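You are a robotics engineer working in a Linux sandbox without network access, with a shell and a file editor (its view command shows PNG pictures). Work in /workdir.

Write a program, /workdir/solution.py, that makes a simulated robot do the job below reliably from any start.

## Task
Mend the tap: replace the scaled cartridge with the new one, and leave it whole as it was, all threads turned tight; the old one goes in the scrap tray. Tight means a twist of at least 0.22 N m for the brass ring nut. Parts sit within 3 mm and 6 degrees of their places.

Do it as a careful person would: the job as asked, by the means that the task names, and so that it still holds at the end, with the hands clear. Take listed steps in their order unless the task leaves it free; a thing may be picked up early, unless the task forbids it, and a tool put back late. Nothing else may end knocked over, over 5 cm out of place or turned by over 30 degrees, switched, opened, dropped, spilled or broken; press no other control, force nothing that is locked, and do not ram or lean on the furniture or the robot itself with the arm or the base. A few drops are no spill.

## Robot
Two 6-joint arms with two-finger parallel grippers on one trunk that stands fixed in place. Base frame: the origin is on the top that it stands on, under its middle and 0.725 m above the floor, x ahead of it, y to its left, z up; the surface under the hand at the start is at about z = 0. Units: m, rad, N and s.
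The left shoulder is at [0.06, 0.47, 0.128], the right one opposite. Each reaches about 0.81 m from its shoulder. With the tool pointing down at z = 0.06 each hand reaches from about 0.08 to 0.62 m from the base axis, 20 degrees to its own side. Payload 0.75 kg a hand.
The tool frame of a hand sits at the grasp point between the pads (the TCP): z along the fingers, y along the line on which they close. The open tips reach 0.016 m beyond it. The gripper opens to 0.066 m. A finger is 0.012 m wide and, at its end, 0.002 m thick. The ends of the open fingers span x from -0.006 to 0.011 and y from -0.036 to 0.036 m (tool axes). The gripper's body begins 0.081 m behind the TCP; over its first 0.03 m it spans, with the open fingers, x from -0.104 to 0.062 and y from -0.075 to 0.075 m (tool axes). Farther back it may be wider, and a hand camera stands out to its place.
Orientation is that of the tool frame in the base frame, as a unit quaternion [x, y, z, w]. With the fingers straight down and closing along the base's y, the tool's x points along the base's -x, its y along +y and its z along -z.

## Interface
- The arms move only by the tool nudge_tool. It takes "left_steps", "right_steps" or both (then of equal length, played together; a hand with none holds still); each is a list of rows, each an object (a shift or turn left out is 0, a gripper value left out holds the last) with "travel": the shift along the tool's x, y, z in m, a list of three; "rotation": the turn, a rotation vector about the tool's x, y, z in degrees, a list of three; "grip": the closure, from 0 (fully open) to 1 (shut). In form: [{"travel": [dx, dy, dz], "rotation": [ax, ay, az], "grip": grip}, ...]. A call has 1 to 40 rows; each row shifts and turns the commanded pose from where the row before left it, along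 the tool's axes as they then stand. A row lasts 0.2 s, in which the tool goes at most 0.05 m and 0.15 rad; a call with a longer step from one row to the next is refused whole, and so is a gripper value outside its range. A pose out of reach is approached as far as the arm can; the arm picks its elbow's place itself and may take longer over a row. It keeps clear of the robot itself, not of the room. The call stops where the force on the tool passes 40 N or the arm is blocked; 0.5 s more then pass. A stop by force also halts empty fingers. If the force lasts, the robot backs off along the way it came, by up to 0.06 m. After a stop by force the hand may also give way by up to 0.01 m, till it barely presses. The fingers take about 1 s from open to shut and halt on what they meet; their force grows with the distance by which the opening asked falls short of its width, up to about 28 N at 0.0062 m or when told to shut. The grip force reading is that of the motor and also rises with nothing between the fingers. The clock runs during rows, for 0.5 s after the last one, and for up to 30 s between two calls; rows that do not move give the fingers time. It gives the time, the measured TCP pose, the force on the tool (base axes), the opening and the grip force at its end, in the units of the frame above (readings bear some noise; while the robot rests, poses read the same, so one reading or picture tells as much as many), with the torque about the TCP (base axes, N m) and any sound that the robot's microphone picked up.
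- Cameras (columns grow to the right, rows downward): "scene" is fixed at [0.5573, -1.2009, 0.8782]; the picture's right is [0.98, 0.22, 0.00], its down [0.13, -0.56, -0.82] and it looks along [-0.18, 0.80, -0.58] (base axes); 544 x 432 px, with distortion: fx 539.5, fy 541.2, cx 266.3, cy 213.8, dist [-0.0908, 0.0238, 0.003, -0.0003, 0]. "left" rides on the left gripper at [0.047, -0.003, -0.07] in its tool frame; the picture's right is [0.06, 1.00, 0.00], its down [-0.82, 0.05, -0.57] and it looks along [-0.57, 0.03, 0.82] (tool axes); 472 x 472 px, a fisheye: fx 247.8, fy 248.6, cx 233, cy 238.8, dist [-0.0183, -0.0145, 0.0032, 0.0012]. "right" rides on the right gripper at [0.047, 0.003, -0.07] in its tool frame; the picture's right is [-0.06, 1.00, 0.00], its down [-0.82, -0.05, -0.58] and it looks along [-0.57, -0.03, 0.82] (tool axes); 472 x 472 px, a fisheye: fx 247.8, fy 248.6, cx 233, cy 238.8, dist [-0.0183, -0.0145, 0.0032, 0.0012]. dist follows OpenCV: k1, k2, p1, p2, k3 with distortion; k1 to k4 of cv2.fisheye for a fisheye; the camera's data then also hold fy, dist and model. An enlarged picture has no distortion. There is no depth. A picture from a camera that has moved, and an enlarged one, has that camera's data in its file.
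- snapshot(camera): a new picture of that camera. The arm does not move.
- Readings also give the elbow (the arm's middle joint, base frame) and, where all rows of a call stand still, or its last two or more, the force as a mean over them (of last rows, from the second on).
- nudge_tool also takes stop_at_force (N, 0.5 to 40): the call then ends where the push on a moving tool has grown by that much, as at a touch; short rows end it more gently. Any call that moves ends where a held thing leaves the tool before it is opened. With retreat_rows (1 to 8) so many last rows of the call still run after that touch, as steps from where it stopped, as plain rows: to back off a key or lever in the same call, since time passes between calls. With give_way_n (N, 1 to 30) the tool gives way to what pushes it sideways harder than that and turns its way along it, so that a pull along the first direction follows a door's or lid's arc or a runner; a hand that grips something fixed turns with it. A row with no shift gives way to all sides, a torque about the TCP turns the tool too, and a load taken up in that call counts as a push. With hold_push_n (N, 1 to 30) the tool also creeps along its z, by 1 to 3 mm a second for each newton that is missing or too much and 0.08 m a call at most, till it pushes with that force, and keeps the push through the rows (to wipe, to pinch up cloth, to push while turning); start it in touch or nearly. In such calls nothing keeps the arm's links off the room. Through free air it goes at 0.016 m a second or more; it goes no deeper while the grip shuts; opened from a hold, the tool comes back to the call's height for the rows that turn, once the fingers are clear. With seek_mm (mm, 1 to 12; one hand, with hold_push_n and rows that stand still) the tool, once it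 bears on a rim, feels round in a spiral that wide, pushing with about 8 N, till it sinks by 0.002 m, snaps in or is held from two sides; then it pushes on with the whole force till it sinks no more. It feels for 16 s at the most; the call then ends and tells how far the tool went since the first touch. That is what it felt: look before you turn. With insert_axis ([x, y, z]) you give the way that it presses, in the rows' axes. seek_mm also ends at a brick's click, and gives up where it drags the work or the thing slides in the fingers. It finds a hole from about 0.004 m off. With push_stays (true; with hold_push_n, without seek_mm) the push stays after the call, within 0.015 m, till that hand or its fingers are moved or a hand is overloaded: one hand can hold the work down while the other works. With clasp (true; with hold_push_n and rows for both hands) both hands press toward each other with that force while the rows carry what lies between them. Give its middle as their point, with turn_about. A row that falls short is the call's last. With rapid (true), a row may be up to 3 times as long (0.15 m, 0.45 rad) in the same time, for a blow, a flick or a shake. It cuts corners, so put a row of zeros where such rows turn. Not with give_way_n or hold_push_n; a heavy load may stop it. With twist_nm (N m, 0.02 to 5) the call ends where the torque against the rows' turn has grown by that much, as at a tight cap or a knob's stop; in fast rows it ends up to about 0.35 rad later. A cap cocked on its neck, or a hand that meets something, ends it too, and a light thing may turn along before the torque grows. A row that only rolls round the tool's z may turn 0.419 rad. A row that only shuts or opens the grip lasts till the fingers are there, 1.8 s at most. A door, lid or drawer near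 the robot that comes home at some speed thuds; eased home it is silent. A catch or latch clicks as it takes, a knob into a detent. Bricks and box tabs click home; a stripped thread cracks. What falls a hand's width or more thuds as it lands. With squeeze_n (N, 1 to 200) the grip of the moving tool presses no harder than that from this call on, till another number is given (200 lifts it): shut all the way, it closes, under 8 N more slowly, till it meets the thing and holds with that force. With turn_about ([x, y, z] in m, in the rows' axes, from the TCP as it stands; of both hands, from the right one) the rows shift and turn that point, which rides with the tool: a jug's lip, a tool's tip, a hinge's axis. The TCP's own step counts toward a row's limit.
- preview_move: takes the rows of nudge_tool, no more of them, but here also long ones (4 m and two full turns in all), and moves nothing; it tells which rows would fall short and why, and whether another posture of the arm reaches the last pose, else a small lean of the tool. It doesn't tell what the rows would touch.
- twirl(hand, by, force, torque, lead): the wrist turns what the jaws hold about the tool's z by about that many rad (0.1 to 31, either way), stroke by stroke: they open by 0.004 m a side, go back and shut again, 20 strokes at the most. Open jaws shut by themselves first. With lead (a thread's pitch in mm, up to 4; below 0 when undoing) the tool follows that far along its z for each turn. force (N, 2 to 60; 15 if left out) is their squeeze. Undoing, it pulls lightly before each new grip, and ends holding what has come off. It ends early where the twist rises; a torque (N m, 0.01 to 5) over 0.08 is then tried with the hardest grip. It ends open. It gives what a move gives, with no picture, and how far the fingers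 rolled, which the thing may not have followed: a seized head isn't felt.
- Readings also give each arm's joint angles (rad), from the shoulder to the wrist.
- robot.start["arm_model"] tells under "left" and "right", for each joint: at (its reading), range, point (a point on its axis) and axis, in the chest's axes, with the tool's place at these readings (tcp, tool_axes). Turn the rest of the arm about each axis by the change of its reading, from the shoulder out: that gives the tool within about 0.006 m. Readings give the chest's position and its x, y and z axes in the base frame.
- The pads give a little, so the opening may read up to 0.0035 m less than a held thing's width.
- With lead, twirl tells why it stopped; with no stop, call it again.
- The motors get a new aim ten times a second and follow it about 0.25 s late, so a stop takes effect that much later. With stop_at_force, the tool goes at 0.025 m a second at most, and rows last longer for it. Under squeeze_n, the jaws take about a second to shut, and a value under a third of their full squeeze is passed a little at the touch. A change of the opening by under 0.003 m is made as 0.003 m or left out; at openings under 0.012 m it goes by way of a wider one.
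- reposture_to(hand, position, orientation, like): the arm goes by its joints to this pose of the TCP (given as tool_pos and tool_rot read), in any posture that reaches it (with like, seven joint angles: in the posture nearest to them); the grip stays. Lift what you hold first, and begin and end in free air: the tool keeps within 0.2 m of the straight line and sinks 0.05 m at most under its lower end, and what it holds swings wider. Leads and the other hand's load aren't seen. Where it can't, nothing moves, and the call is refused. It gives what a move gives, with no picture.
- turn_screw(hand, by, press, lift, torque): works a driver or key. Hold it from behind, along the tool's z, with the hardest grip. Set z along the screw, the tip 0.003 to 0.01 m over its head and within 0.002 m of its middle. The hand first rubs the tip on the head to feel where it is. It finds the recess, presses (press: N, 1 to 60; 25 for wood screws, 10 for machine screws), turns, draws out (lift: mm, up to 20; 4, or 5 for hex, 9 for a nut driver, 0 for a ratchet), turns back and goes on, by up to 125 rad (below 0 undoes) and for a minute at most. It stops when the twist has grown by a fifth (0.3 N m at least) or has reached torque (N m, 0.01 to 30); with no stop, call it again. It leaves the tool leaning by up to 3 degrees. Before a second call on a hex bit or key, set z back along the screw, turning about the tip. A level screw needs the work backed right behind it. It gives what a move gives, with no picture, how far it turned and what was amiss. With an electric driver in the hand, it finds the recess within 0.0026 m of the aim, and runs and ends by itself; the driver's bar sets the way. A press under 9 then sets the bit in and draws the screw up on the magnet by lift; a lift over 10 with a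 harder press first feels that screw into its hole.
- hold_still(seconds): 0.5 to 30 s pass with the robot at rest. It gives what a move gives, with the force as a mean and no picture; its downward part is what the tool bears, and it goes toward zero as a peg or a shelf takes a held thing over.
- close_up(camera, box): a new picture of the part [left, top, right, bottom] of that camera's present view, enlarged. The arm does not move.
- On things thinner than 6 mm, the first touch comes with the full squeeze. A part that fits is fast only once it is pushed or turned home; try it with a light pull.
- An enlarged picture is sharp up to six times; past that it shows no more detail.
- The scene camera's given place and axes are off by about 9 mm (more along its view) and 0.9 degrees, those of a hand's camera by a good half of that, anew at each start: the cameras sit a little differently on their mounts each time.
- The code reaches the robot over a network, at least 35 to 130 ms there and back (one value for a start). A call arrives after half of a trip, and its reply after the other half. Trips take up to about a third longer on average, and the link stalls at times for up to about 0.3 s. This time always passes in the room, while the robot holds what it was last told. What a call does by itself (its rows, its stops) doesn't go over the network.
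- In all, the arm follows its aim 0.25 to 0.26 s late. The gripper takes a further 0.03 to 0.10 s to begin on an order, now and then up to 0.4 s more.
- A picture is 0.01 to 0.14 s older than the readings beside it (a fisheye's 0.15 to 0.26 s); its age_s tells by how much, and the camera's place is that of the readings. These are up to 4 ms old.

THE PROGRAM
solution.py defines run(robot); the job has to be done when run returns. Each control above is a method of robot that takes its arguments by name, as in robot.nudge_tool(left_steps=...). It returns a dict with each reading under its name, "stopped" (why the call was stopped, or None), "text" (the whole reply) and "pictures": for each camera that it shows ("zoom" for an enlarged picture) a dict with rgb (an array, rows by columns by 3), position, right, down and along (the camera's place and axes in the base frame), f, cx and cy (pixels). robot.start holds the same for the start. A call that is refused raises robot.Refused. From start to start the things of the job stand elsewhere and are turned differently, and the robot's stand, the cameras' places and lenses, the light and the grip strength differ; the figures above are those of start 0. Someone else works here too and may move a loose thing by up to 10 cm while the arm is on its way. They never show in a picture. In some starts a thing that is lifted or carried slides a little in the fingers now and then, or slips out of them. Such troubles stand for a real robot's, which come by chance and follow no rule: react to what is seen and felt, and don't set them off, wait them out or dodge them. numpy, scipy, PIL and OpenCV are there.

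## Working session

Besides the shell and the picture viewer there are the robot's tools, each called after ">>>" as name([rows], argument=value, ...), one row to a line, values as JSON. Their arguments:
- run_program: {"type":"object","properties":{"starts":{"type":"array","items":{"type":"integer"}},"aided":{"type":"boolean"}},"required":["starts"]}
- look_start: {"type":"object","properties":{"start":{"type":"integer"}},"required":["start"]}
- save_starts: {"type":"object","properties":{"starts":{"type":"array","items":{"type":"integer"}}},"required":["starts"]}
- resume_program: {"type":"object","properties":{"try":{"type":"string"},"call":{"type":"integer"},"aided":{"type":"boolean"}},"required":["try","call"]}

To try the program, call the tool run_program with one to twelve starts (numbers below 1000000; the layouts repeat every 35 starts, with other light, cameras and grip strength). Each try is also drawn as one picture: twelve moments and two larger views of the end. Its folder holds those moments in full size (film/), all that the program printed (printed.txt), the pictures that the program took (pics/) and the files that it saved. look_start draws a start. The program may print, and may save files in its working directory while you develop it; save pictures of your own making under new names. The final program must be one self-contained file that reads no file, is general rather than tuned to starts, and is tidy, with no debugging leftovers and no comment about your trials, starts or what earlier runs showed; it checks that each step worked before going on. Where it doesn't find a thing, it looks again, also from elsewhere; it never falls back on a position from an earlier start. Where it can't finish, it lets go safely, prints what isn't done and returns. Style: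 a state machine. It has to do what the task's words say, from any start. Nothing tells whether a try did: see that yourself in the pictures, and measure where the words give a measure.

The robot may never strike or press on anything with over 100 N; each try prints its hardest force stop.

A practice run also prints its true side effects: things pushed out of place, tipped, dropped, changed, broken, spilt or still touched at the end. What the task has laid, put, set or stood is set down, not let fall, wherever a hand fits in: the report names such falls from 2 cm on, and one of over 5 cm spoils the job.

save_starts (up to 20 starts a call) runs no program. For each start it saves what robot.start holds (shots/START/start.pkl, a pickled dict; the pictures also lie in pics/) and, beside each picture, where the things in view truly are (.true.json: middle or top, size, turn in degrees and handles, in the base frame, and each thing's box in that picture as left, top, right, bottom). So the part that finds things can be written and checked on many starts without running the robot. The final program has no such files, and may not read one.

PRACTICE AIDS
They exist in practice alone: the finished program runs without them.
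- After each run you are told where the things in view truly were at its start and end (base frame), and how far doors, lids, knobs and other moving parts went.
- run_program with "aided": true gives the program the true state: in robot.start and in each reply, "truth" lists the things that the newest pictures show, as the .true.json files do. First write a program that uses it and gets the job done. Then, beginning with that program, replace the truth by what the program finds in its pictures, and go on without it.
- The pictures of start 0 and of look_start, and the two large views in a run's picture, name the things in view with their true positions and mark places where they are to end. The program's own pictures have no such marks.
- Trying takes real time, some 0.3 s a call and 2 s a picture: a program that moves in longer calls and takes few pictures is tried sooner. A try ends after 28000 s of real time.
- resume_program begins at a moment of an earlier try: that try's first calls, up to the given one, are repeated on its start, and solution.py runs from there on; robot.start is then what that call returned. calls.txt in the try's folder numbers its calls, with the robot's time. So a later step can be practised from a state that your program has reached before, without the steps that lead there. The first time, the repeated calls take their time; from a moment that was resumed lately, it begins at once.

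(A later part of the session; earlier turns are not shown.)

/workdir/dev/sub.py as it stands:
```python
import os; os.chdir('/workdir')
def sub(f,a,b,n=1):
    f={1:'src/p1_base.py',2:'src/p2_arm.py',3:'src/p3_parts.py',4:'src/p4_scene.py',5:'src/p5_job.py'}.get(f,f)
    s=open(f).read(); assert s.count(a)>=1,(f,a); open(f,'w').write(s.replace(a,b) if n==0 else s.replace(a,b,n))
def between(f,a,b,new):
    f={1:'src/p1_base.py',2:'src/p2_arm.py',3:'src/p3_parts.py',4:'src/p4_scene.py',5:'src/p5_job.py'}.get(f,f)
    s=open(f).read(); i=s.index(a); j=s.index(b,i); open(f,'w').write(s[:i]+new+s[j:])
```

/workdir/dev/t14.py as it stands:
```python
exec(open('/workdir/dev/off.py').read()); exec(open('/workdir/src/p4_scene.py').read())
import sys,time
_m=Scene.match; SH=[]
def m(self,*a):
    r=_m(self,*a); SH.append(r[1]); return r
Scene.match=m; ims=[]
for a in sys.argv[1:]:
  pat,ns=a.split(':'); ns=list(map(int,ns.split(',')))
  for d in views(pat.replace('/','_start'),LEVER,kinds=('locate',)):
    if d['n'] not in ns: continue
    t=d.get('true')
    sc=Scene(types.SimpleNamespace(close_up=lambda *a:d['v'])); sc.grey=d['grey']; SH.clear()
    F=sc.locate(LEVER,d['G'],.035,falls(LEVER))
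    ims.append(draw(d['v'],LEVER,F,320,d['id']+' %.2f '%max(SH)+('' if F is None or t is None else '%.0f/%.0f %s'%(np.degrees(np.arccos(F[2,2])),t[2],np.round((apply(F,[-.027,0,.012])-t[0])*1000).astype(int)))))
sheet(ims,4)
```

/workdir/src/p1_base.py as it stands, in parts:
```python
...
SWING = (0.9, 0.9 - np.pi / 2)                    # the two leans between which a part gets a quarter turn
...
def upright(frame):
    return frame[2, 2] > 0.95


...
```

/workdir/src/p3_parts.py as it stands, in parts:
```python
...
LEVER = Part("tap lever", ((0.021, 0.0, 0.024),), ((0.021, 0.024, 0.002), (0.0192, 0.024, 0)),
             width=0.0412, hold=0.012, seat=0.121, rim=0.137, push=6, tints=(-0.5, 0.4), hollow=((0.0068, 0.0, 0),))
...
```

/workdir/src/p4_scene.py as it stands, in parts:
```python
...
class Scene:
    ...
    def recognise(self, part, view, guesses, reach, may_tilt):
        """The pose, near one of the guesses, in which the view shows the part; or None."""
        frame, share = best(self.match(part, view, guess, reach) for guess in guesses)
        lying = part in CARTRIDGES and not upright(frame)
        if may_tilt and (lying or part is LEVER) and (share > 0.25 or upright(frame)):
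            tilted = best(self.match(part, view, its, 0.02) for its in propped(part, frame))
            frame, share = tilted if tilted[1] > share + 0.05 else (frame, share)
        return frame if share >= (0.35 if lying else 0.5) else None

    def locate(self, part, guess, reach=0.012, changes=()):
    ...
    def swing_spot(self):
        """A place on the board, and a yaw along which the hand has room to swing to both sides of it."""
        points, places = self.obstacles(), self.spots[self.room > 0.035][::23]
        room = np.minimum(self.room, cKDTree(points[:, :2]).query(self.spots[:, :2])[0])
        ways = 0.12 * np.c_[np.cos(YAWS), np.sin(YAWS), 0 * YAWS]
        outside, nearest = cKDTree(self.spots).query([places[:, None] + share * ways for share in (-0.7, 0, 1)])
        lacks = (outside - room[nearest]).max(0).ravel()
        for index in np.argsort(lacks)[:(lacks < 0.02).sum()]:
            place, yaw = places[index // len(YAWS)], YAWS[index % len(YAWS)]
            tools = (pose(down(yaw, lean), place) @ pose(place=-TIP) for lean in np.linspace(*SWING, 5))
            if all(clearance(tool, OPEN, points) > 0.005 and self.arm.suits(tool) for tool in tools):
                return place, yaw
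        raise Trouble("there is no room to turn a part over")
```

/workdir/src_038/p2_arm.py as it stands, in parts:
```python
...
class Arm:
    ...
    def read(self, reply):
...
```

>>> run_program(starts=[62,64,65,66], aided=true)

```text
start 62: the program ran to its end; ended at 1796 s after 903 calls; force stops 1, the hardest at 40 N; side effects: mixtap lever was dropped, not set down; picture: runs/039_start62/film.png
truly, at the start (base frame, m): mixer tap body middle [0.191, -0.034, 0.06], turned -93.0 degrees; new cartridge middle [0.318, 0.092, 0.044], turned 128.0 degrees; chrome dome middle [0.222, -0.036, 0.109], turned -93.0 degrees; tap lever middle [0.195, -0.034, 0.133], turned -93.0 degrees; scrap tray top [0.182, 0.169, 0.016], turned -117.0 degrees; scrap tray middle [0.182, 0.169, 0.025], turned -117.0 degrees; plumbing board middle [0.281, -0.013, 0.006], turned -85.0 degrees; tap leaflet middle [0.579, -0.078, 0.133], turned -90.0 degrees
truly, at the end (base frame, m): mixer tap body middle [0.19, -0.035, 0.06], turned -93.0 degrees; new cartridge middle [0.317, 0.091, 0.044], turned 128.0 degrees; chrome dome middle [0.222, -0.037, 0.109], turned -93.0 degrees; tap lever middle [0.289, -0.184, 0.029], turned 60.0 degrees; scaled cartridge middle [0.222, -0.037, 0.105], turned -93.0 degrees; scrap tray top [0.182, 0.168, 0.016], turned -117.0 degrees; tap leaflet middle [0.579, -0.078, 0.133], turned -90.0 degrees; plumbing board middle [0.281, -0.014, 0.006], turned -85.0 degrees; scrap tray middle [0.182, 0.168, 0.025], turned -117.0 degrees
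Not done: the step 'take lever off' and all after it, because the tap lever was not found.

start 64: the program ran to its end; ended at 1753 s after 755 calls; force stops 0; side effects: none; picture: runs/039_start64/film.png
truly, at the start (base frame, m): mixer tap body middle [0.272, -0.204, 0.06], turned -43.0 degrees; new cartridge middle [0.356, -0.01, 0.044], turned 38.0 degrees; chrome dome middle [0.293, -0.181, 0.109], turned -43.0 degrees; tap lever middle [0.275, -0.201, 0.133], turned -43.0 degrees; scrap tray top [0.256, 0.073, 0.016], turned -89.0 degrees; plumbing board middle [0.312, -0.175, 0.006], turned -89.0 degrees; tap leaflet middle [0.6, -0.167, 0.133], turned -90.0 degrees
truly, at the end (base frame, m): mixer tap body middle [0.272, -0.204, 0.06], turned -43.0 degrees; new cartridge middle [0.356, -0.01, 0.044], turned 38.0 degrees; brass ring nut middle [0.294, -0.181, 0.106], turned -43.0 degrees; chrome dome middle [0.294, -0.181, 0.109], turned -43.0 degrees; tap lever middle [0.34, -0.244, 0.052], turned 68.0 degrees; scaled cartridge middle [0.294, -0.181, 0.105], turned -43.0 degrees; scrap tray top [0.256, 0.074, 0.016], turned -88.0 degrees; plumbing board middle [0.313, -0.175, 0.006], turned -88.0 degrees; tap leaflet middle [0.6, -0.167, 0.133], turned -90.0 degrees; scrap tray middle [0.256, 0.074, 0.025], turned -88.0 degrees
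Not done: the step 'take lever off' and all after it, because the tap lever was not found.

start 65: the program ran to its end; ended at 1566 s after 704 calls; force stops 0; side effects: none; picture: runs/039_start65/film.png
truly, at the start (base frame, m): mixer tap body middle [0.356, -0.297, 0.06], turned -23.0 degrees; new cartridge middle [0.278, -0.084, 0.044], turned 122.0 degrees; chrome dome middle [0.368, -0.268, 0.109], turned -23.0 degrees; tap lever middle [0.358, -0.293, 0.133], turned -23.0 degrees; scrap tray top [0.142, -0.124, 0.016], turned -48.0 degrees; utility room door lever middle [0.416, 0.479, 0.296], turned to -0.0 degrees (shut 0.0, open 40.0); utility room door middle [0.613, 0.69, 0.274], turned to 88.0 degrees (shut 0.0, open 100.0); plumbing board middle [0.346, -0.276, 0.006], turned -48.0 degrees
truly, at the end (base frame, m): mixer tap body middle [0.356, -0.296, 0.06], turned -23.0 degrees; new cartridge middle [0.278, -0.083, 0.044], turned 122.0 degrees; chrome dome middle [0.368, -0.267, 0.109], turned -23.0 degrees; tap lever middle [0.366, -0.341, 0.05], turned -100.0 degrees; scaled cartridge middle [0.368, -0.267, 0.105], turned -23.0 degrees; scrap tray top [0.142, -0.123, 0.016], turned -48.0 degrees; utility room door lever middle [0.416, 0.479, 0.296], turned to -0.0 degrees (shut 0.0, open 40.0); plumbing board middle [0.346, -0.276, 0.006], turned -48.0 degrees; utility room door middle [0.613, 0.69, 0.274], turned to 88.0 degrees (shut 0.0, open 100.0); tap leaflet middle [0.567, -0.093, 0.133], turned -46.0 degrees
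truly, parts that move: utility room door lever turns from 0 (shut) to 40 (open) degrees: -0 at the start, -0 to -0 on the way, -0 at the end; utility room door turns from 0 (shut) to 100 (open) degrees: 88 at the start, 88 to 88 on the way, 88 at the end
Not done: the step 'take lever off' and all after it, because the tap lever was not found.

start 66: the program ran to its end; ended at 1347 s after 634 calls; force stops 0; side effects: none; picture: runs/039_start66/film.png
truly, at the start (base frame, m): mixer tap body middle [0.337, -0.326, 0.06], turned -14.0 degrees; new cartridge middle [0.305, -0.133, 0.044], turned -150.0 degrees; chrome dome middle [0.344, -0.295, 0.109], turned -14.0 degrees; tap lever middle [0.338, -0.321, 0.133], turned -14.0 degrees; scrap tray top [0.13, -0.13, 0.016], turned -45.0 degrees; utility room door lever middle [0.416, 0.479, 0.296], turned to -0.0 degrees (shut 0.0, open 40.0); plumbing board middle [0.343, -0.27, 0.006], turned -45.0 degrees; utility room door middle [0.613, 0.69, 0.274], turned to 88.0 degrees (shut 0.0, open 100.0); scrap tray middle [0.13, -0.13, 0.025], turned -45.0 degrees; tap leaflet middle [0.511, -0.033, 0.133], turned -47.0 degrees
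truly, at the end (base frame, m): mixer tap body middle [0.337, -0.325, 0.06], turned -14.0 degrees; new cartridge middle [0.305, -0.133, 0.044], turned -150.0 degrees; chrome dome middle [0.344, -0.294, 0.109], turned -14.0 degrees; tap lever middle [0.344, -0.378, 0.056], turned -109.0 degrees; scaled cartridge middle [0.344, -0.294, 0.105], turned -14.0 degrees; scrap tray top [0.13, -0.13, 0.016], turned -45.0 degrees; utility room door lever middle [0.416, 0.479, 0.296], turned to -0.0 degrees (shut 0.0, open 40.0); plumbing board middle [0.343, -0.27, 0.006], turned -45.0 degrees; utility room door middle [0.613, 0.69, 0.274], turned to 88.0 degrees (shut 0.0, open 100.0)
truly, parts that move: utility room door lever turns from 0 (shut) to 40 (open) degrees: -0 at the start, -0 to -0 on the way, -0 at the end; utility room door turns from 0 (shut) to 100 (open) degrees: 88 at the start, 88 to 88 on the way, 88 at the end
Not done: the step 'take lever off' and all after it, because the tap lever was not found.
```

```bash
cd /workdir; for s in 62 64 65 66; do echo "== $s"; tools/lc 039 $s | grep -E "===|TROUBLE|STOP|locate LEVER" | awk '/not found/{c++; if(c>1) exit} {print}' | cut -c1-110 | head -34; done
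```

```text
== 62
94 locate LEVER [-10.1 -164. 11.9] yaw 62.8 0.66 err [-1.6 -0.4 -0.1] tilt 0/0 
97 locate LEVER [-9.8 -163.7 11.9] yaw 62.6 0.63 err [-1.3 -0.1 -0.1] tilt 0/0 
115 === HELD 
151 STOP stopped in row 5: the held thing left the tool 
151 TROUBLE stopped in row 5: the held thing left the tool gap 0.0 
(1x) 161 locate LEVER None 0.19 TRUE at [152.7 -104.5 24.] tilt 180 
166 locate LEVER [125.8 -113.6 41.3] yaw 18.6 0.66 err [1.1 0.3 16.7] tilt 157/180 
168 locate LEVER [126.7 -114.3 36.2] yaw 19.4 0.64 err [-0.1 -1.5 0.9] tilt 176/180 
172 locate LEVER [127.2 -113. 32.2] yaw 18.6 0.7 err [0.7 -0.6 -2.7] tilt 175/180 
(1x) 279 locate LEVER None 0.23 TRUE at [63.6 -199.3 24.] tilt 0 
282 locate LEVER [75.3 -175.9 11.9] yaw 62.4 0.8 err [-0.9 -0.5 -0.1] tilt 0/0 
284 locate LEVER [75.2 -176. 11.9] yaw 62.3 0.72 err [-0.9 -0.6 -0.1] tilt 0/0 
288 locate LEVER [74.8 -176. 11.6] yaw 62.5 0.7 err [-1.3 -0.5 -0.4] tilt 0/0 
305 === HELD 
310 === DROP 0.27 
310 TROUBLE injected gap 0.0 
(3x) 327 locate LEVER None 0 TRUE at [49.6 -99.1 24.] tilt 180 
330 locate LEVER [76.4 -101.3 33.1] yaw 177.0 0.73 err [-0.1 -0.9 -3.3] tilt 179/180 
332 locate LEVER [76.6 -101.2 33.8] yaw 175.8 0.76 err [-0.1 0. -2.] tilt 179/180 
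336 locate LEVER [75.3 -101.5 34.1] yaw 176.9 0.83 err [-1.6 -0.9 -1.3] tilt 179/180 
410 STOP stopped in row 4: the force on the tool passed its limit at 40 N (the readings are from after the sto
410 TROUBLE stopped in row 4: the force on the tool passed its limit at 40 N (the readings are from after the 
(1x) 520 locate LEVER None 0.2 TRUE at [53. -196.9 24.] tilt 0 
523 locate LEVER [69.6 -176.6 12.] yaw 51.2 0.68 err [-0.3 -0.7 0.] tilt 0/0 
525 locate LEVER [69.6 -176.5 11.9] yaw 51.1 0.73 err [-0.4 -0.7 -0.1] tilt 0/0 
529 locate LEVER [68.8 -176.1 11.7] yaw 51.2 0.66 err [-1.1 -0.3 -0.3] tilt 0/0 
545 === HELD 
550 === DROP 0.37 
550 TROUBLE injected gap 0.0 
559 locate LEVER [30.8 -90. 14.1] yaw 150.3 0.81 err [-1.7 0.5 -0.7] tilt 6/0 
561 locate LEVER [33.4 -91. 12.] yaw 150.6 0.57 err [0. -0. 0.] tilt 0/0 
565 locate LEVER [32.6 -91.7 11.8] yaw 150.4 0.63 err [-0.9 -0.8 -0.2] tilt 0/0 
581 === HELD 
586 === DROP 0.85 
== 64
92 locate LEVER [-142.1 -90.8 11.8] yaw -16.1 0.73 err [1.5 0.1 -0.2] tilt 0/0 
95 locate LEVER [-142.4 -90.7 11.7] yaw -16.2 0.7 err [1.2 -0.1 -0.3] tilt 0/0 
112 === HELD 
218 === PROPPED 
218 TROUBLE injected gap 0.0659 
(4x) 247 locate LEVER None 0.4 TRUE at [-14.4 -77.2 52.] tilt 127 
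250 locate LEVER [-17.2 -1.5 71.9] yaw 177.5 0.56 err [-78. 30. 15.5] tilt 164/127 
(11x) 283 locate LEVER None 0.46 TRUE at [-14.4 -77.2 52.] tilt 127 
283 TROUBLE the LEVER was not found gap 0.0659 
(6x) 311 locate LEVER None 0.37 TRUE at [-14.5 -77. 52.] tilt 127 
314 locate LEVER [-18.8 -0.2 70.1] yaw 177.4 0.53 err [-79.3 30.3 10.1] tilt 172/127 
(8x) 340 locate LEVER None 0.4 TRUE at [-14.5 -77. 52.] tilt 127 
343 locate LEVER [-0.5 -99.4 43.4] yaw 116.2 0.52 err [-2.4 3.5 -8.] tilt 155/127 
(3x) 350 locate LEVER None 0.5 TRUE at [-14.5 -77. 52.] tilt 127 
== 65
95 locate LEVER [-144.3 -87.2 11.7] yaw -61.6 0.89 err [-2. -0.8 -0.3] tilt 0/0 
100 locate LEVER [-144.8 -87.2 11.6] yaw -61.6 0.74 err [-2.2 -1.2 -0.4] tilt 0/0 
117 === HELD 
223 === PROPPED 
223 TROUBLE injected gap 0.0659 
233 locate LEVER [14.7 -144.2 11.8] yaw 163.8 0.79 err [0.6 -1.4 -0.2] tilt 0/0 
235 locate LEVER [14.5 -144. 11.8] yaw 163.6 0.78 err [0.3 -1.5 -0.2] tilt 0/0 
239 locate LEVER [14.1 -143.8 11.4] yaw 163.6 0.8 err [0. -1.8 -0.6] tilt 0/0 
262 === HELD 
267 === DROP 0.78 
267 TROUBLE injected gap 0.0 
276 locate LEVER [-90.7 -116.9 34.] yaw -77.5 0.88 err [-0.7 -0.7 -1.3] tilt 179/180 
278 locate LEVER [-91. -117.1 34.1] yaw -77.4 0.92 err [-0.6 -0.9 -1.2] tilt 178/180 
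282 locate LEVER [-91.6 -116.9 35.5] yaw -78.0 0.85 err [-1.2 -1.8 -0.1] tilt 179/180 
298 STOP stopped in row 9: the held thing left the tool 
298 TROUBLE stopped in row 9: the held thing left the tool gap 0.0 
(8x) 330 locate LEVER None 0.45 TRUE at [-68.6 -26.7 50.] tilt 90 
333 locate LEVER [102.8 479. 32.] yaw -118.0 0.52 err [-382.9 330.6 -9.8] tilt 140/90 
(13x) 368 locate LEVER None 0.42 TRUE at [-68.6 -26.7 50.] tilt 90 
368 TROUBLE the LEVER was not found gap 0.0659 
(7x) 399 locate LEVER None 0.41 TRUE at [-68.4 -26.7 50.] tilt 90 
400 locate LEVER [118.3 473.2 31.9] yaw -91.7 0.51 err [-363.7 352.6 -10.5] tilt 141/90 
(15x) 437 locate LEVER None 0.35 TRUE at [-68.4 -26.7 50.] tilt 90 
== 66
92 locate LEVER [-142.8 -90.9 12.] yaw -73.0 0.81 err [-0.2 -1. -0.] tilt 0/0 
95 locate LEVER [-142.9 -90.8 11.9] yaw -73.0 0.91 err [-0.3 -1.2 -0.1] tilt 0/0 
113 === HELD 
219 === PROPPED 
219 TROUBLE injected gap 0.0659 
231 locate LEVER [1.3 -144.4 11.8] yaw 103.1 0.8 err [-0.5 -1.3 -0.2] tilt 0/0 
233 locate LEVER [1.7 -144.5 11.9] yaw 103.2 0.72 err [-0.3 -0.8 -0.1] tilt 0/0 
237 locate LEVER [1.3 -143.6 11.6] yaw 103.1 0.81 err [-1.3 -1.1 -0.4] tilt 0/0 
252 TROUBLE the fingers did not get the LEVER gap 0.0 
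(1x) 263 locate LEVER None 0 TRUE at [-75. -175.3 24.] tilt 0 
267 locate LEVER [-77.2 -148.2 11.8] yaw 93.0 0.84 err [-0.3 -0.8 -0.2] tilt 0/0 
269 locate LEVER [-76.8 -148.3 11.9] yaw 93.0 0.73 err [-0.1 -0.4 -0.1] tilt 0/0 
269 TROUBLE the LEVER was not where it had been gap 0.0659 
279 locate LEVER [-77.2 -147.1 11.8] yaw 92.7 0.76 err [-1.3 -1. -0.2] tilt 0/0 
295 === HELD 
300 === DROP 0.64 
300 TROUBLE injected gap 0.0 
(1x) 313 locate LEVER None 0.35 TRUE at [-81. -20.3 56.] tilt 53 
314 locate LEVER [-89. -38.2 39.5] yaw 75.5 0.51 err [-9.6 0.3 -25.8] tilt 172/53 
(2x) 318 locate LEVER None 0.36 TRUE at [-81. -20.3 56.] tilt 53 
323 locate LEVER [-89.4 -37.9 36.3] yaw 63.7 0.51 err [-6.4 5.9 -28.4] tilt 173/53 
(11x) 360 locate LEVER None 0.43 TRUE at [-81. -20.3 56.] tilt 53 
363 locate LEVER [-89.2 -38.1 34.1] yaw 68.3 0.54 err [-6.9 3.4 -33.3] tilt 179/53 
(4x) 373 locate LEVER None 0.45 TRUE at [-81. -20.3 56.] tilt 53 
373 TROUBLE the LEVER was not found gap 0.0659 
(10x) 419 locate LEVER None 0.44 TRUE at [-81.1 -19.8 56.] tilt 53 
424 locate LEVER [-89.2 -37.6 34.3] yaw 68.2 0.54 err [-7.1 3.6 -32.9] tilt 178/53 
(3x) 433 locate LEVER None 0.38 TRUE at [-81.1 -19.8 56.] tilt 53 
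```

```bash
cd /workdir; cat > dev/sl.py <<'E'
import sys
exec(open('/workdir/dev/off.py').read())
n=0
for f in sorted(glob.glob(f'/workdir/runs/0*/trace.pkl')):
    run=f.split('/')[-2][:3]
    if run not in sys.argv[1:]: continue
    T=pickle.load(open(f,'rb')); T=T[0] if isinstance(T,tuple) else T; n+=1
    k0=None; lifts=0
    for k,d in enumerate(T):
        g=d['r'].get('right_finger_gap')
        if g is None: continue
        st=d['kw'].get('right_steps',[{}])
        if 'grip' in st[0]:
            k0=k if st[0]['grip']==1 and g>.005 else None; continue
        if k0 is not None and g<.003:
            g0=T[k0]['r']['right_finger_gap']; name='C' if g0<.02 else 'L' if g0<.044 else 'N' if g0<.051 else 'D'
            p0=np.array(T[k0]['r']['right_tool_pos']); p=np.array(d['r']['right_tool_pos'])
            print(run,f.split('start')[-1].split('/')[0],name,'from','tap' if p0[2]>.1 else 'board','call',d['n'],'dt %.1f'%(d['r']['time_s']-T[k0]['r']['time_s']),'rise %.0f side %.0f'%((p-p0)[2]*1000,norm((p-p0)[:2])*1000),d['fn'][-5:-1]); k0=None
print(n)
E
python3 dev/sl.py 020 021 022 023 024 025 029 030 035 038 039 031 033 034
```

```text
021 21 D from tap call 409 dt 3.0 rise 3 side 33 ['run', 'run', 'tighten_nut', 'spin']
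022 7 N from board call 409 dt 4.6 rise 161 side 6 ['put_on_tap', 'travel', 'move', 'follow']
025 27 N from tap call 238 dt 18.5 rise 57 side 0 ['undo', 'draw_off', 'move', 'follow']
025 27 N from tap call 269 dt 3.7 rise 0 side 33 ['take_nut_off', 'undo', 'turn', 'spin']
025 27 C from board call 434 dt 4.9 rise 145 side 26 ['put_on_tap', 'travel', 'move', 'follow']
030 28 N from tap call 239 dt 24.3 rise 80 side 105 ['set_down', 'travel', 'move', 'follow']
030 28 N from board call 530 dt 2.2 rise 29 side 6 ['pick_up', 'take_up', 'move', 'follow']
030 5 L from tap call 73 dt 21.8 rise 71 side 116 ['set_down', 'travel', 'move', 'follow']
031 28 N from board call 642 dt 4.5 rise 148 side 3 ['_quarter', 'travel', 'move', 'follow']
033 28 D from board call 328 dt 3.1 rise 29 side 3 ['pick_up', 'take_up', 'move', 'follow']
033 28 N from board call 859 dt 2.5 rise 32 side 6 ['pick_up', 'take_up', 'move', 'follow']
035 43 L from tap call 71 dt 18.5 rise 55 side 1 ['pull_off', 'draw_off', 'move', 'follow']
035 45 D from board call 595 dt 2.7 rise 33 side 4 ['pick_up', 'take_up', 'move', 'follow']
035 46 C from tap call 298 dt 27.1 rise 72 side 132 ['set_down', 'travel', 'move', 'follow']
035 47 N from board call 428 dt 2.3 rise 33 side 7 ['pick_up', 'take_up', 'move', 'follow']
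038 62 L from tap call 72 dt 24.2 rise -28 side 159 ['set_down', 'travel', 'move', 'follow']
038 63 C from tap call 316 dt 34.4 rise 57 side 5 ['_pl', 'pull', '_st', 'steer']
038 75 N from board call 446 dt 2.3 rise 28 side 3 ['pick_up', 'take_up', 'move', 'follow']
039 62 L from board call 151 dt 70.3 rise 94 side 99 ['lower_leaning', 'travel', 'move', 'follow']
039 65 L from board call 298 dt 4.9 rise 180 side 6 ['lower_leaning', 'travel', 'move', 'follow']
78
```

```bash
cd /workdir && tools/lc 039 62 | grep -A4 "DROP 0.85"; tools/tr 039 62 392 411 | cut -c1-150 | tail -12; python3 dev/t14.py 039/64:250,343,350 039/65:330,333,368 039/66:314,323 
```

```text
586 === DROP 0.85 
586 TROUBLE injected gap 0.0 
(36x) 668 locate LEVER None 0.32 TRUE at [75.3 -143.6 29.] tilt 90 
668 TROUBLE the LEVER was not found gap 0.066 
(32x) 744 locate LEVER None 0.33 TRUE at [75. -143.1 29.] tilt 90 
400 descen/steer -66.9 -166.7 42.8 F 2 -0 3 tz-7 r-156 g41.2
401 descen/steer -67.2 -166.2 38.0 F 2 0 3 tz-6 r-158 g41.2
402 descen/steer -66.5 -165.9 34.7 F -1 -1 7 tz-8 r-160 g41.2
403 swing/move -65.5 -165.6 34.7 F -3 -1 10 tz-5 r-162 g41.2
404 swing/move -66.9 -165.8 34.1 F -1 -0 5 tz9 r-142 g41.2
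405 swing/move -68.0 -165.0 33.4 F -1 1 8 tz9 r-88 g41.2
406 swing/move -68.9 -166.7 32.5 F -2 1 10 tz-4 r-39 g41.2
407 swing/move -72.6 -165.5 29.3 F 0 2 9 tz-1 r-25 g40.6
408 swing/move -73.0 -165.0 28.9 F 1 3 10 tz8 r-17 g40.6
409 swing/move -75.3 -166.7 27.6 F 2 3 10 tz3 r-13 g40.6
410 swing/move -77.8 -167.9 25.3 F 2 3 16 tz6 r-12 g39.4
411 pull/steer -78.6 -167.8 25.3 F 2 0 -2 tz-1 r-12 g39.1
```

View /workdir/pics/a.png

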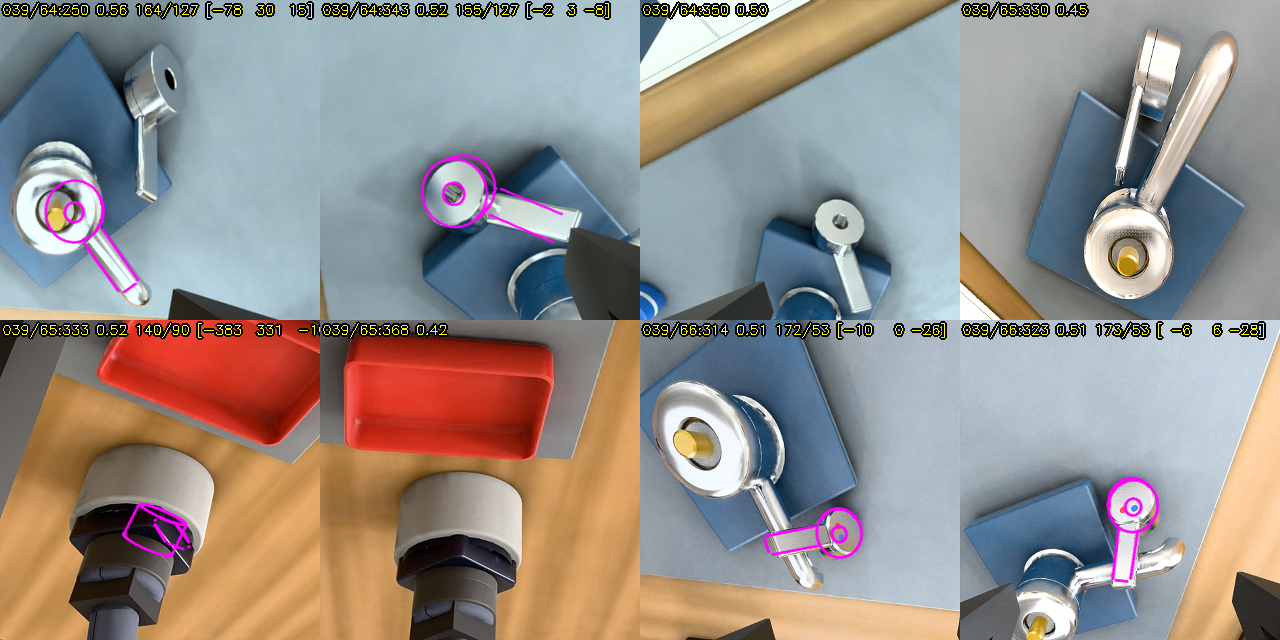

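```bash
cd /workdir && cat > /tmp/e.py <<'E'
exec(open('/workdir/dev/sub.py').read())
sub(4,"        return frame if share >= (0.35 if lying else 0.5) else None\n","        least = 0.35 if lying else 0.58 if part is LEVER and not upright(frame) else 0.5\n        return frame if share >= least else None\n")
sub(4,"np.linspace(*SWING, 5)","np.linspace(*SWING, 9)")
E
python3 /tmp/e.py; tools/mk
```

```text
(no output)
```

>>> run_program(starts=[58,60,67,68,69,70,71,72,73,74,76,77], aided=true)

```text
start 58: the program ran to its end; ended at 1066 s after 725 calls; force stops 0; side effects: none; picture: runs/040_start58/film.png
truly, at the start (base frame, m): mixer tap body middle [0.307, -0.281, 0.06], turned -54.0 degrees; new cartridge middle [0.238, -0.174, 0.044], turned -42.0 degrees; chrome dome middle [0.332, -0.262, 0.109], turned -54.0 degrees; tap lever middle [0.31, -0.278, 0.133], turned -54.0 degrees; scrap tray top [0.122, -0.138, 0.016], turned -42.0 degrees; utility room door lever middle [0.416, 0.479, 0.296], turned to -0.0 degrees (shut 0.0, open 40.0); utility room door middle [0.613, 0.69, 0.274], turned to 88.0 degrees (shut 0.0, open 100.0); plumbing board middle [0.341, -0.268, 0.006], turned -42.0 degrees
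truly, at the end (base frame, m): mixer tap body middle [0.306, -0.281, 0.06], turned -55.0 degrees; chrome dome middle [0.332, -0.263, 0.109], turned -57.0 degrees; tap lever middle [0.31, -0.279, 0.133], turned -54.0 degrees; scaled cartridge middle [0.123, -0.137, 0.048], turned -13.0 degrees; scrap tray top [0.122, -0.138, 0.016], turned -42.0 degrees; utility room door lever middle [0.416, 0.479, 0.296], turned to -0.0 degrees (shut 0.0, open 40.0); plumbing board middle [0.341, -0.268, 0.006], turned -42.0 degrees; scrap tray middle [0.122, -0.138, 0.025], turned -42.0 degrees; utility room door middle [0.613, 0.69, 0.274], turned to 88.0 degrees (shut 0.0, open 100.0); tap leaflet middle [0.476, 0.022, 0.133], turned -44.0 degrees
truly, parts that move: utility room door lever turns from 0 (shut) to 40 (open) degrees: -0 at the start, -0 to -0 on the way, -0 at the end; utility room door turns from 0 (shut) to 100 (open) degrees: 88 at the start, 88 to 88 on the way, 88 at the end
The tap is mended, and the scaled cartridge is in the scrap tray.

start 60: the program ran to its end; ended at 1130 s after 744 calls; force stops 0; side effects: none; picture: runs/040_start60/film.png
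truly, at the start (base frame, m): mixer tap body middle [0.274, -0.17, 0.06], turned -73.0 degrees; new cartridge middle [0.346, 0.054, 0.044], turned -7.0 degrees; chrome dome middle [0.304, -0.16, 0.109], turned -73.0 degrees; tap lever middle [0.278, -0.168, 0.133], turned -73.0 degrees; scrap tray top [0.196, 0.035, 0.016], turned 91.0 degrees; plumbing board middle [0.302, -0.072, 0.006], turned -90.0 degrees; scrap tray middle [0.196, 0.035, 0.025], turned 91.0 degrees; tap leaflet middle [0.595, -0.023, 0.133], turned -88.0 degrees
truly, at the end (base frame, m): mixer tap body middle [0.274, -0.17, 0.06], turned -73.0 degrees; new cartridge middle [0.304, -0.161, 0.105], turned -23.0 degrees; chrome dome middle [0.304, -0.161, 0.109], turned -77.0 degrees; tap lever middle [0.278, -0.169, 0.133], turned -72.0 degrees; scaled cartridge middle [0.198, 0.033, 0.048], turned -49.0 degrees; scrap tray top [0.196, 0.035, 0.016], turned 91.0 degrees; plumbing board middle [0.302, -0.072, 0.006], turned -90.0 degrees; scrap tray middle [0.196, 0.035, 0.025], turned 91.0 degrees; tap leaflet middle [0.595, -0.023, 0.133], turned -88.0 degrees
The tap is mended, and the scaled cartridge is in the scrap tray.

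start 67: the program ran to its end; ended at 1153 s after 757 calls; force stops 0; side effects: none; picture: runs/040_start67/film.png
truly, at the start (base frame, m): mixer tap body middle [0.266, -0.139, 0.06], turned -72.0 degrees; new cartridge middle [0.376, 0.112, 0.044], turned -120.0 degrees; chrome dome middle [0.296, -0.129, 0.109], turned -72.0 degrees; tap lever middle [0.27, -0.138, 0.133], turned -72.0 degrees; scrap tray top [0.217, 0.059, 0.016], turned -175.0 degrees; scrap tray middle [0.217, 0.059, 0.025], turned -175.0 degrees; plumbing board middle [0.306, -0.07, 0.006], turned -89.0 degrees; tap leaflet middle [0.595, -0.084, 0.133], turned -92.0 degrees
truly, at the end (base frame, m): mixer tap body middle [0.265, -0.14, 0.06], turned -72.0 degrees; new cartridge middle [0.295, -0.13, 0.105], turned -130.0 degrees; chrome dome middle [0.295, -0.13, 0.109], turned -74.0 degrees; tap lever middle [0.27, -0.139, 0.133], turned -71.0 degrees; scaled cartridge middle [0.215, 0.055, 0.048], turned -52.0 degrees; scrap tray top [0.217, 0.058, 0.016], turned -175.0 degrees; plumbing board middle [0.306, -0.071, 0.006], turned -89.0 degrees; scrap tray middle [0.217, 0.058, 0.025], turned -175.0 degrees; tap leaflet middle [0.595, -0.084, 0.133], turned -92.0 degrees
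The tap is mended, and the scaled cartridge is in the scrap tray.

start 68: the program ran to its end; ended at 1203 s after 784 calls; force stops 0; side effects: none; picture: runs/040_start68/film.png
truly, at the start (base frame, m): mixer tap body middle [0.364, -0.348, 0.06], turned -66.0 degrees; new cartridge middle [0.304, -0.085, 0.044], turned 74.0 degrees; chrome dome middle [0.393, -0.335, 0.109], turned -66.0 degrees; tap lever middle [0.368, -0.346, 0.133], turned -66.0 degrees; scrap tray top [0.122, -0.113, 0.016], turned -44.0 degrees; utility room door lever middle [0.416, 0.479, 0.296], turned to -0.0 degrees (shut 0.0, open 40.0); plumbing board middle [0.335, -0.252, 0.006], turned -44.0 degrees; utility room door middle [0.613, 0.69, 0.274], turned to 88.0 degrees (shut 0.0, open 100.0); tap leaflet middle [0.533, -0.071, 0.133], turned -45.0 degrees
truly, at the end (base frame, m): mixer tap body middle [0.363, -0.347, 0.06], turned -66.0 degrees; new cartridge middle [0.392, -0.334, 0.105], turned 37.0 degrees; chrome dome middle [0.392, -0.335, 0.109], turned -66.0 degrees; tap lever middle [0.367, -0.345, 0.133], turned -67.0 degrees; scaled cartridge middle [0.122, -0.111, 0.048], turned -6.0 degrees; scrap tray top [0.121, -0.112, 0.016], turned -44.0 degrees; utility room door lever middle [0.416, 0.479, 0.296], turned to -0.0 degrees (shut 0.0, open 40.0); plumbing board middle [0.335, -0.252, 0.006], turned -44.0 degrees; utility room door middle [0.613, 0.69, 0.274], turned to 88.0 degrees (shut 0.0, open 100.0); tap leaflet middle [0.533, -0.071, 0.133], turned -45.0 degrees; scrap tray middle [0.121, -0.112, 0.025], turned -44.0 degrees
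truly, parts that move: utility room door lever turns from 0 (shut) to 40 (open) degrees: -0 at the start, -0 to -0 on the way, -0 at the end; utility room door turns from 0 (shut) to 100 (open) degrees: 88 at the start, 88 to 88 on the way, 88 at the end
The tap is mended, and the scaled cartridge is in the scrap tray.

start 69: the program ran to its end; ended at 1132 s after 754 calls; force stops 0; side effects: none; picture: runs/040_start69/film.png
truly, at the start (base frame, m): mixer tap body middle [0.261, -0.147, 0.06], turned -116.0 degrees; new cartridge middle [0.354, 0.043, 0.044], turned -168.0 degrees; chrome dome middle [0.289, -0.161, 0.109], turned -116.0 degrees; tap lever middle [0.265, -0.149, 0.133], turned -116.0 degrees; scrap tray top [0.236, 0.108, 0.016], turned -20.0 degrees; plumbing board middle [0.302, -0.053, 0.006], turned -87.0 degrees; tap leaflet middle [0.597, -0.028, 0.133], turned -92.0 degrees
truly, at the end (base frame, m): mixer tap body middle [0.26, -0.148, 0.06], turned -116.0 degrees; new cartridge middle [0.289, -0.162, 0.105], turned -176.0 degrees; chrome dome middle [0.289, -0.161, 0.109], turned -113.0 degrees; tap lever middle [0.264, -0.15, 0.133], turned -115.0 degrees; scaled cartridge middle [0.237, 0.104, 0.048], turned -97.0 degrees; scrap tray top [0.236, 0.107, 0.016], turned -20.0 degrees; plumbing board middle [0.302, -0.053, 0.006], turned -87.0 degrees; scrap tray middle [0.236, 0.107, 0.025], turned -20.0 degrees; tap leaflet middle [0.597, -0.028, 0.133], turned -92.0 degrees
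The tap is mended, and the scaled cartridge is in the scrap tray.

start 70: the program ran to its end; ended at 1150 s after 751 calls; force stops 0; side effects: none; picture: runs/040_start70/film.png
truly, at the start (base frame, m): mixer tap body middle [0.397, -0.315, 0.06], turned -90.0 degrees; new cartridge middle [0.294, -0.113, 0.044], turned 10.0 degrees; chrome dome middle [0.429, -0.316, 0.109], turned -90.0 degrees; tap lever middle [0.402, -0.315, 0.133], turned -90.0 degrees; scrap tray top [0.122, -0.102, 0.016], turned -46.0 degrees; utility room door lever middle [0.416, 0.479, 0.296], turned to -0.0 degrees (shut 0.0, open 40.0); plumbing board middle [0.331, -0.248, 0.006], turned -46.0 degrees; utility room door middle [0.613, 0.69, 0.274], turned to 88.0 degrees (shut 0.0, open 100.0); scrap tray middle [0.122, -0.102, 0.025], turned -46.0 degrees; tap leaflet middle [0.541, -0.052, 0.133], turned -45.0 degrees
truly, at the end (base frame, m): mixer tap body middle [0.397, -0.316, 0.06], turned -90.0 degrees; new cartridge middle [0.428, -0.316, 0.105], turned -25.0 degrees; chrome dome middle [0.428, -0.316, 0.109], turned -86.0 degrees; tap lever middle [0.401, -0.316, 0.133], turned -91.0 degrees; scaled cartridge middle [0.121, -0.104, 0.048], turned -33.0 degrees; scrap tray top [0.122, -0.102, 0.016], turned -46.0 degrees; utility room door lever middle [0.416, 0.479, 0.296], turned to -0.0 degrees (shut 0.0, open 40.0); plumbing board middle [0.331, -0.248, 0.006], turned -46.0 degrees; utility room door middle [0.613, 0.69, 0.274], turned to 88.0 degrees (shut 0.0, open 100.0); tap leaflet middle [0.541, -0.052, 0.133], turned -45.0 degrees; scrap tray middle [0.122, -0.102, 0.025], turned -46.0 degrees
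truly, parts that move: utility room door lever turns from 0 (shut) to 40 (open) degrees: -0 at the start, -0 to -0 on the way, -0 at the end; utility room door turns from 0 (shut) to 100 (open) degrees: 88 at the start, 88 to 88 on the way, 88 at the end
The tap is mended, and the scaled cartridge is in the scrap tray.

start 71: the program ran to its end; ended at 1084 s after 737 calls; force stops 0; side effects: none; picture: runs/040_start71/film.png
truly, at the start (base frame, m): mixer tap body middle [0.293, -0.267, 0.06], turned -36.0 degrees; new cartridge middle [0.23, -0.157, 0.044], turned 83.0 degrees; chrome dome middle [0.311, -0.241, 0.109], turned -36.0 degrees; tap lever middle [0.295, -0.263, 0.133], turned -36.0 degrees; scrap tray top [0.092, -0.119, 0.016], turned -45.0 degrees; utility room door lever middle [0.416, 0.479, 0.296], turned to -0.0 degrees (shut 0.0, open 40.0); plumbing board middle [0.306, -0.259, 0.006], turned -45.0 degrees; utility room door middle [0.613, 0.69, 0.274], turned to 88.0 degrees (shut 0.0, open 100.0); scrap tray middle [0.092, -0.119, 0.025], turned -45.0 degrees
truly, at the end (base frame, m): mixer tap body middle [0.292, -0.267, 0.06], turned -36.0 degrees; chrome dome middle [0.311, -0.242, 0.109], turned -35.0 degrees; tap lever middle [0.295, -0.264, 0.133], turned -36.0 degrees; scaled cartridge middle [0.093, -0.118, 0.048], turned 5.0 degrees; scrap tray top [0.092, -0.12, 0.016], turned -45.0 degrees; utility room door lever middle [0.416, 0.479, 0.296], turned to -0.0 degrees (shut 0.0, open 40.0); plumbing board middle [0.305, -0.259, 0.006], turned -45.0 degrees; scrap tray middle [0.092, -0.12, 0.025], turned -45.0 degrees; utility room door middle [0.613, 0.69, 0.274], turned to 88.0 degrees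 (shut 0.0, open 100.0); tap leaflet middle [0.462, -0.026, 0.133], turned -47.0 degrees
truly, parts that move: utility room door lever turns from 0 (shut) to 40 (open) degrees: -0 at the start, -0 to -0 on the way, -0 at the end; utility room door turns from 0 (shut) to 100 (open) degrees: 88 at the start, 88 to 88 on the way, 88 at the end
The tap is mended, and the scaled cartridge is in the scrap tray.

start 72: the program ran to its end; ended at 679 s after 449 calls; force stops 0; side effects: mixtap worn was dropped, not set down; picture: runs/040_start72/film.png
truly, at the start (base frame, m): mixer tap body middle [0.255, -0.222, 0.06], turned -92.0 degrees; new cartridge middle [0.365, 0.022, 0.044], turned -145.0 degrees; chrome dome middle [0.286, -0.223, 0.109], turned -92.0 degrees; tap lever middle [0.259, -0.222, 0.133], turned -92.0 degrees; scrap tray top [0.238, 0.063, 0.016], turned -87.0 degrees; plumbing board middle [0.301, -0.184, 0.006], turned -87.0 degrees; tap leaflet middle [0.587, -0.138, 0.133], turned -89.0 degrees
truly, at the end (base frame, m): mixer tap body middle [0.255, -0.222, 0.06], turned -92.0 degrees; new cartridge middle [0.365, 0.022, 0.044], turned -145.0 degrees; brass ring nut middle [0.327, -0.465, 0.019], turned -166.0 degrees; chrome dome middle [0.377, -0.371, 0.024], turned -117.0 degrees; tap lever middle [0.248, -0.394, 0.024], turned -68.0 degrees; scaled cartridge middle [0.307, -0.13, 0.029], turned -122.0 degrees; scrap tray top [0.238, 0.063, 0.016], turned -87.0 degrees; plumbing board middle [0.301, -0.184, 0.006], turned -87.0 degrees; scrap tray middle [0.238, 0.063, 0.025], turned -87.0 degrees; tap leaflet middle [0.587, -0.138, 0.133], turned -89.0 degrees
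Not done: the step 'scrap old cartridge' and all after it, because the fingers met something over the scaled cartridge.

start 73: the program ran to its end; ended at 1141 s after 745 calls; force stops 0; side effects: none; picture: runs/040_start73/film.png
truly, at the start (base frame, m): mixer tap body middle [0.333, -0.292, 0.06], turned -31.0 degrees; new cartridge middle [0.239, -0.12, 0.044], turned 62.0 degrees; chrome dome middle [0.349, -0.265, 0.109], turned -31.0 degrees; tap lever middle [0.335, -0.288, 0.133], turned -31.0 degrees; scrap tray top [0.127, -0.18, 0.016], turned -40.0 degrees; utility room door lever middle [0.416, 0.479, 0.296], turned to -0.0 degrees (shut 0.0, open 40.0); utility room door middle [0.613, 0.69, 0.274], turned to 88.0 degrees (shut 0.0, open 100.0); plumbing board middle [0.351, -0.303, 0.006], turned -40.0 degrees; scrap tray middle [0.127, -0.18, 0.025], turned -40.0 degrees
truly, at the end (base frame, m): mixer tap body middle [0.333, -0.293, 0.06], turned -31.0 degrees; chrome dome middle [0.349, -0.266, 0.109], turned -36.0 degrees; tap lever middle [0.335, -0.289, 0.133], turned -32.0 degrees; scaled cartridge middle [0.127, -0.182, 0.048], turned 12.0 degrees; scrap tray top [0.127, -0.18, 0.016], turned -40.0 degrees; utility room door lever middle [0.416, 0.479, 0.296], turned to -0.0 degrees (shut 0.0, open 40.0); plumbing board middle [0.35, -0.303, 0.006], turned -40.0 degrees; scrap tray middle [0.127, -0.18, 0.025], turned -40.0 degrees; utility room door middle [0.613, 0.69, 0.274], turned to 88.0 degrees (shut 0.0, open 100.0); tap leaflet middle [0.534, -0.048, 0.133], turned -44.0 degrees
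truly, parts that move: utility room door lever turns from 0 (shut) to 40 (open) degrees: -0 at the start, -0 to -0 on the way, -0 at the end; utility room door turns from 0 (shut) to 100 (open) degrees: 88 at the start, 88 to 88 on the way, 88 at the end
The tap is mended, and the scaled cartridge is in the scrap tray.

start 74: the program ran to its end; ended at 1172 s after 767 calls; force stops 0; side effects: none; picture: runs/040_start74/film.png
truly, at the start (base frame, m): mixer tap body middle [0.243, -0.137, 0.06], turned -91.0 degrees; new cartridge middle [0.28, 0.03, 0.044], turned 42.0 degrees; chrome dome middle [0.275, -0.138, 0.109], turned -91.0 degrees; tap lever middle [0.248, -0.137, 0.133], turned -91.0 degrees; scrap tray top [0.19, 0.126, 0.016], turned -178.0 degrees; plumbing board middle [0.276, -0.053, 0.006], turned -89.0 degrees; tap leaflet middle [0.55, -0.12, 0.133], turned -90.0 degrees; scrap tray middle [0.19, 0.126, 0.025], turned -178.0 degrees
truly, at the end (base frame, m): mixer tap body middle [0.243, -0.138, 0.06], turned -91.0 degrees; new cartridge middle [0.274, -0.139, 0.105], turned 31.0 degrees; chrome dome middle [0.274, -0.139, 0.109], turned -89.0 degrees; tap lever middle [0.247, -0.139, 0.133], turned -89.0 degrees; scaled cartridge middle [0.191, 0.119, 0.048], turned -70.0 degrees; scrap tray top [0.19, 0.125, 0.016], turned -178.0 degrees; plumbing board middle [0.276, -0.054, 0.006], turned -89.0 degrees; tap leaflet middle [0.55, -0.12, 0.133], turned -90.0 degrees; scrap tray middle [0.19, 0.125, 0.025], turned -178.0 degrees
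The tap is mended, and the scaled cartridge is in the scrap tray.

start 76: the program ran to its end; ended at 1103 s after 744 calls; force stops 0; side effects: none; picture: runs/040_start76/film.png
truly, at the start (base frame, m): mixer tap body middle [0.301, -0.2, 0.06], turned -86.0 degrees; new cartridge middle [0.353, -0.03, 0.044], turned 20.0 degrees; chrome dome middle [0.332, -0.197, 0.109], turned -86.0 degrees; tap lever middle [0.305, -0.199, 0.133], turned -86.0 degrees; scrap tray top [0.229, 0.07, 0.016], turned -86.0 degrees; plumbing board middle [0.297, -0.176, 0.006], turned -86.0 degrees; tap leaflet middle [0.587, -0.159, 0.133], turned -91.0 degrees
truly, at the end (base frame, m): mixer tap body middle [0.3, -0.2, 0.06], turned -86.0 degrees; new cartridge middle [0.332, -0.198, 0.105], turned 8.0 degrees; chrome dome middle [0.332, -0.198, 0.109], turned -88.0 degrees; tap lever middle [0.305, -0.2, 0.133], turned -85.0 degrees; scaled cartridge middle [0.23, 0.069, 0.048], turned -56.0 degrees; scrap tray top [0.229, 0.07, 0.016], turned -86.0 degrees; plumbing board middle [0.297, -0.176, 0.006], turned -86.0 degrees; tap leaflet middle [0.587, -0.159, 0.133], turned -91.0 degrees; scrap tray middle [0.229, 0.07, 0.025], turned -86.0 degrees
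The tap is mended, and the scaled cartridge is in the scrap tray.

start 77: the program ran to its end; ended at 1066 s after 707 calls; force stops 0; side effects: none; picture: runs/040_start77/film.png
truly, at the start (base frame, m): mixer tap body middle [0.349, -0.387, 0.06], turned -17.0 degrees; new cartridge middle [0.247, -0.1, 0.044], turned 133.0 degrees; chrome dome middle [0.358, -0.356, 0.109], turned -17.0 degrees; tap lever middle [0.35, -0.382, 0.133], turned -17.0 degrees; scrap tray top [0.122, -0.164, 0.016], turned -40.0 degrees; utility room door lever middle [0.416, 0.479, 0.296], turned to -0.0 degrees (shut 0.0, open 40.0); plumbing board middle [0.346, -0.284, 0.006], turned -40.0 degrees; utility room door middle [0.613, 0.69, 0.274], turned to 88.0 degrees (shut 0.0, open 100.0); scrap tray middle [0.122, -0.164, 0.025], turned -40.0 degrees
truly, at the end (base frame, m): mixer tap body middle [0.348, -0.387, 0.06], turned -17.0 degrees; new cartridge middle [0.358, -0.357, 0.105], turned 92.0 degrees; chrome dome middle [0.358, -0.357, 0.109], turned -22.0 degrees; tap lever middle [0.35, -0.382, 0.133], turned -17.0 degrees; scaled cartridge middle [0.123, -0.165, 0.048], turned 43.0 degrees; scrap tray top [0.122, -0.164, 0.016], turned -40.0 degrees; utility room door lever middle [0.416, 0.479, 0.296], turned to -0.0 degrees (shut 0.0, open 40.0); plumbing board middle [0.346, -0.284, 0.006], turned -40.0 degrees; utility room door middle [0.613, 0.69, 0.274], turned to 88.0 degrees (shut 0.0, open 100.0); scrap tray middle [0.122, -0.164, 0.025], turned -40.0 degrees
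truly, parts that move: utility room door lever turns from 0 (shut) to 40 (open) degrees: -0 at the start, -0 to -0 on the way, -0 at the end; utility room door turns from 0 (shut) to 100 (open) degrees: 88 at the start, 88 to 88 on the way, 88 at the end
The tap is mended, and the scaled cartridge is in the scrap tray.
```

```bash
cd /workdir; tools/sm 040 4 | grep -v SEEK; tools/lc 040 72 285 380 | cut -c1-120; tools/vw 040 72:310,318,340,380
```

```text
== 58 True grip 33.5 -52:52; 
== 60 True grip 31.8 -54:55; 
== 67 True grip 32.6 -47:57; 
== 68 True grip 24.3 -42:48; 
== 69 True grip 32.7 -52:57; 
== 70 True grip 31.8 -48:55; 
== 71 True grip 32.8 -51:46; 
== 72 
298 TROUBLE stopped in row 8 (right hand): the held thing left the tool; the commanded pose is now t
332 TROUBLE the fingers met something over the scaled cartridge gap 0.0418
357 TROUBLE the fingers met something over the scaled cartridge gap 0.0235
383 TROUBLE the fingers met something over the scaled cartridge gap 0.0417
== 73 True grip 31.4 -56:58; 
654 TROUBLE the tap lever was not where it had been gap 0.0659
== 74 True grip 32.8 -39:53; 
== 76 True grip 28.8 -50:48; 
== 77 True grip 30.6 -52:59; 
295 pull OLD True fz -14.7 side 4 
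297 hand OLD [10.4 -0.2 62.6] d [0.2 -0.2 0.3] [-0. -0.4 0.] 0.79 0.0107 err [-1.1 -0.5 -0.3] tilt 2/0 
298 STOP stopped in row 8: the held thing left the tool 
298 HEARD thud fz 0.1 
298 TROUBLE stopped in row 8: the held thing left the tool gap 0.0 
(6x) 314 locate OLD None 0.25 TRUE at [18.2 94.1 29.] tilt 90 
315 locate OLD [-8.6 108.9 28.1] 0.72 err [0.4 -0.8 -2.2] tilt 92/90 
317 locate OLD [-8.5 111.1 25.] 0.62 err [0.1 0.6 -2.2] tilt 87/90 
319 tray [-57.9 283.1] [-0.5 -1.4] 
323 locate OLD [-11.6 110.8 24.8] 0.62 err [-2.6 1. -4.3] tilt 90/90 
331 touch tip [36.3 83.3 49.2] fz 8.38 
332 touch tip [36.4 83.4 49.4] fz 20.04 
332 TROUBLE the fingers met something over the OLD gap 0.0418 
344 tray [-58.3 282.9] [-0.2 -1.4] 
348 locate OLD [-9.9 108.9 25.1] 0.6 err [-0.2 -0.4 -4.] tilt 90/90 
356 touch tip [39.7 81.1 49.3] fz 8.3 
357 touch tip [39.9 81.5 49.4] fz 19.97 
357 TROUBLE the fingers met something over the OLD gap 0.0235 
370 tray [-58.2 282.5] [-0.4 -1.5] 
374 locate OLD [-12.1 110.3 24.9] 0.63 err [-2.8 1. -4.2] tilt 90/90 
```

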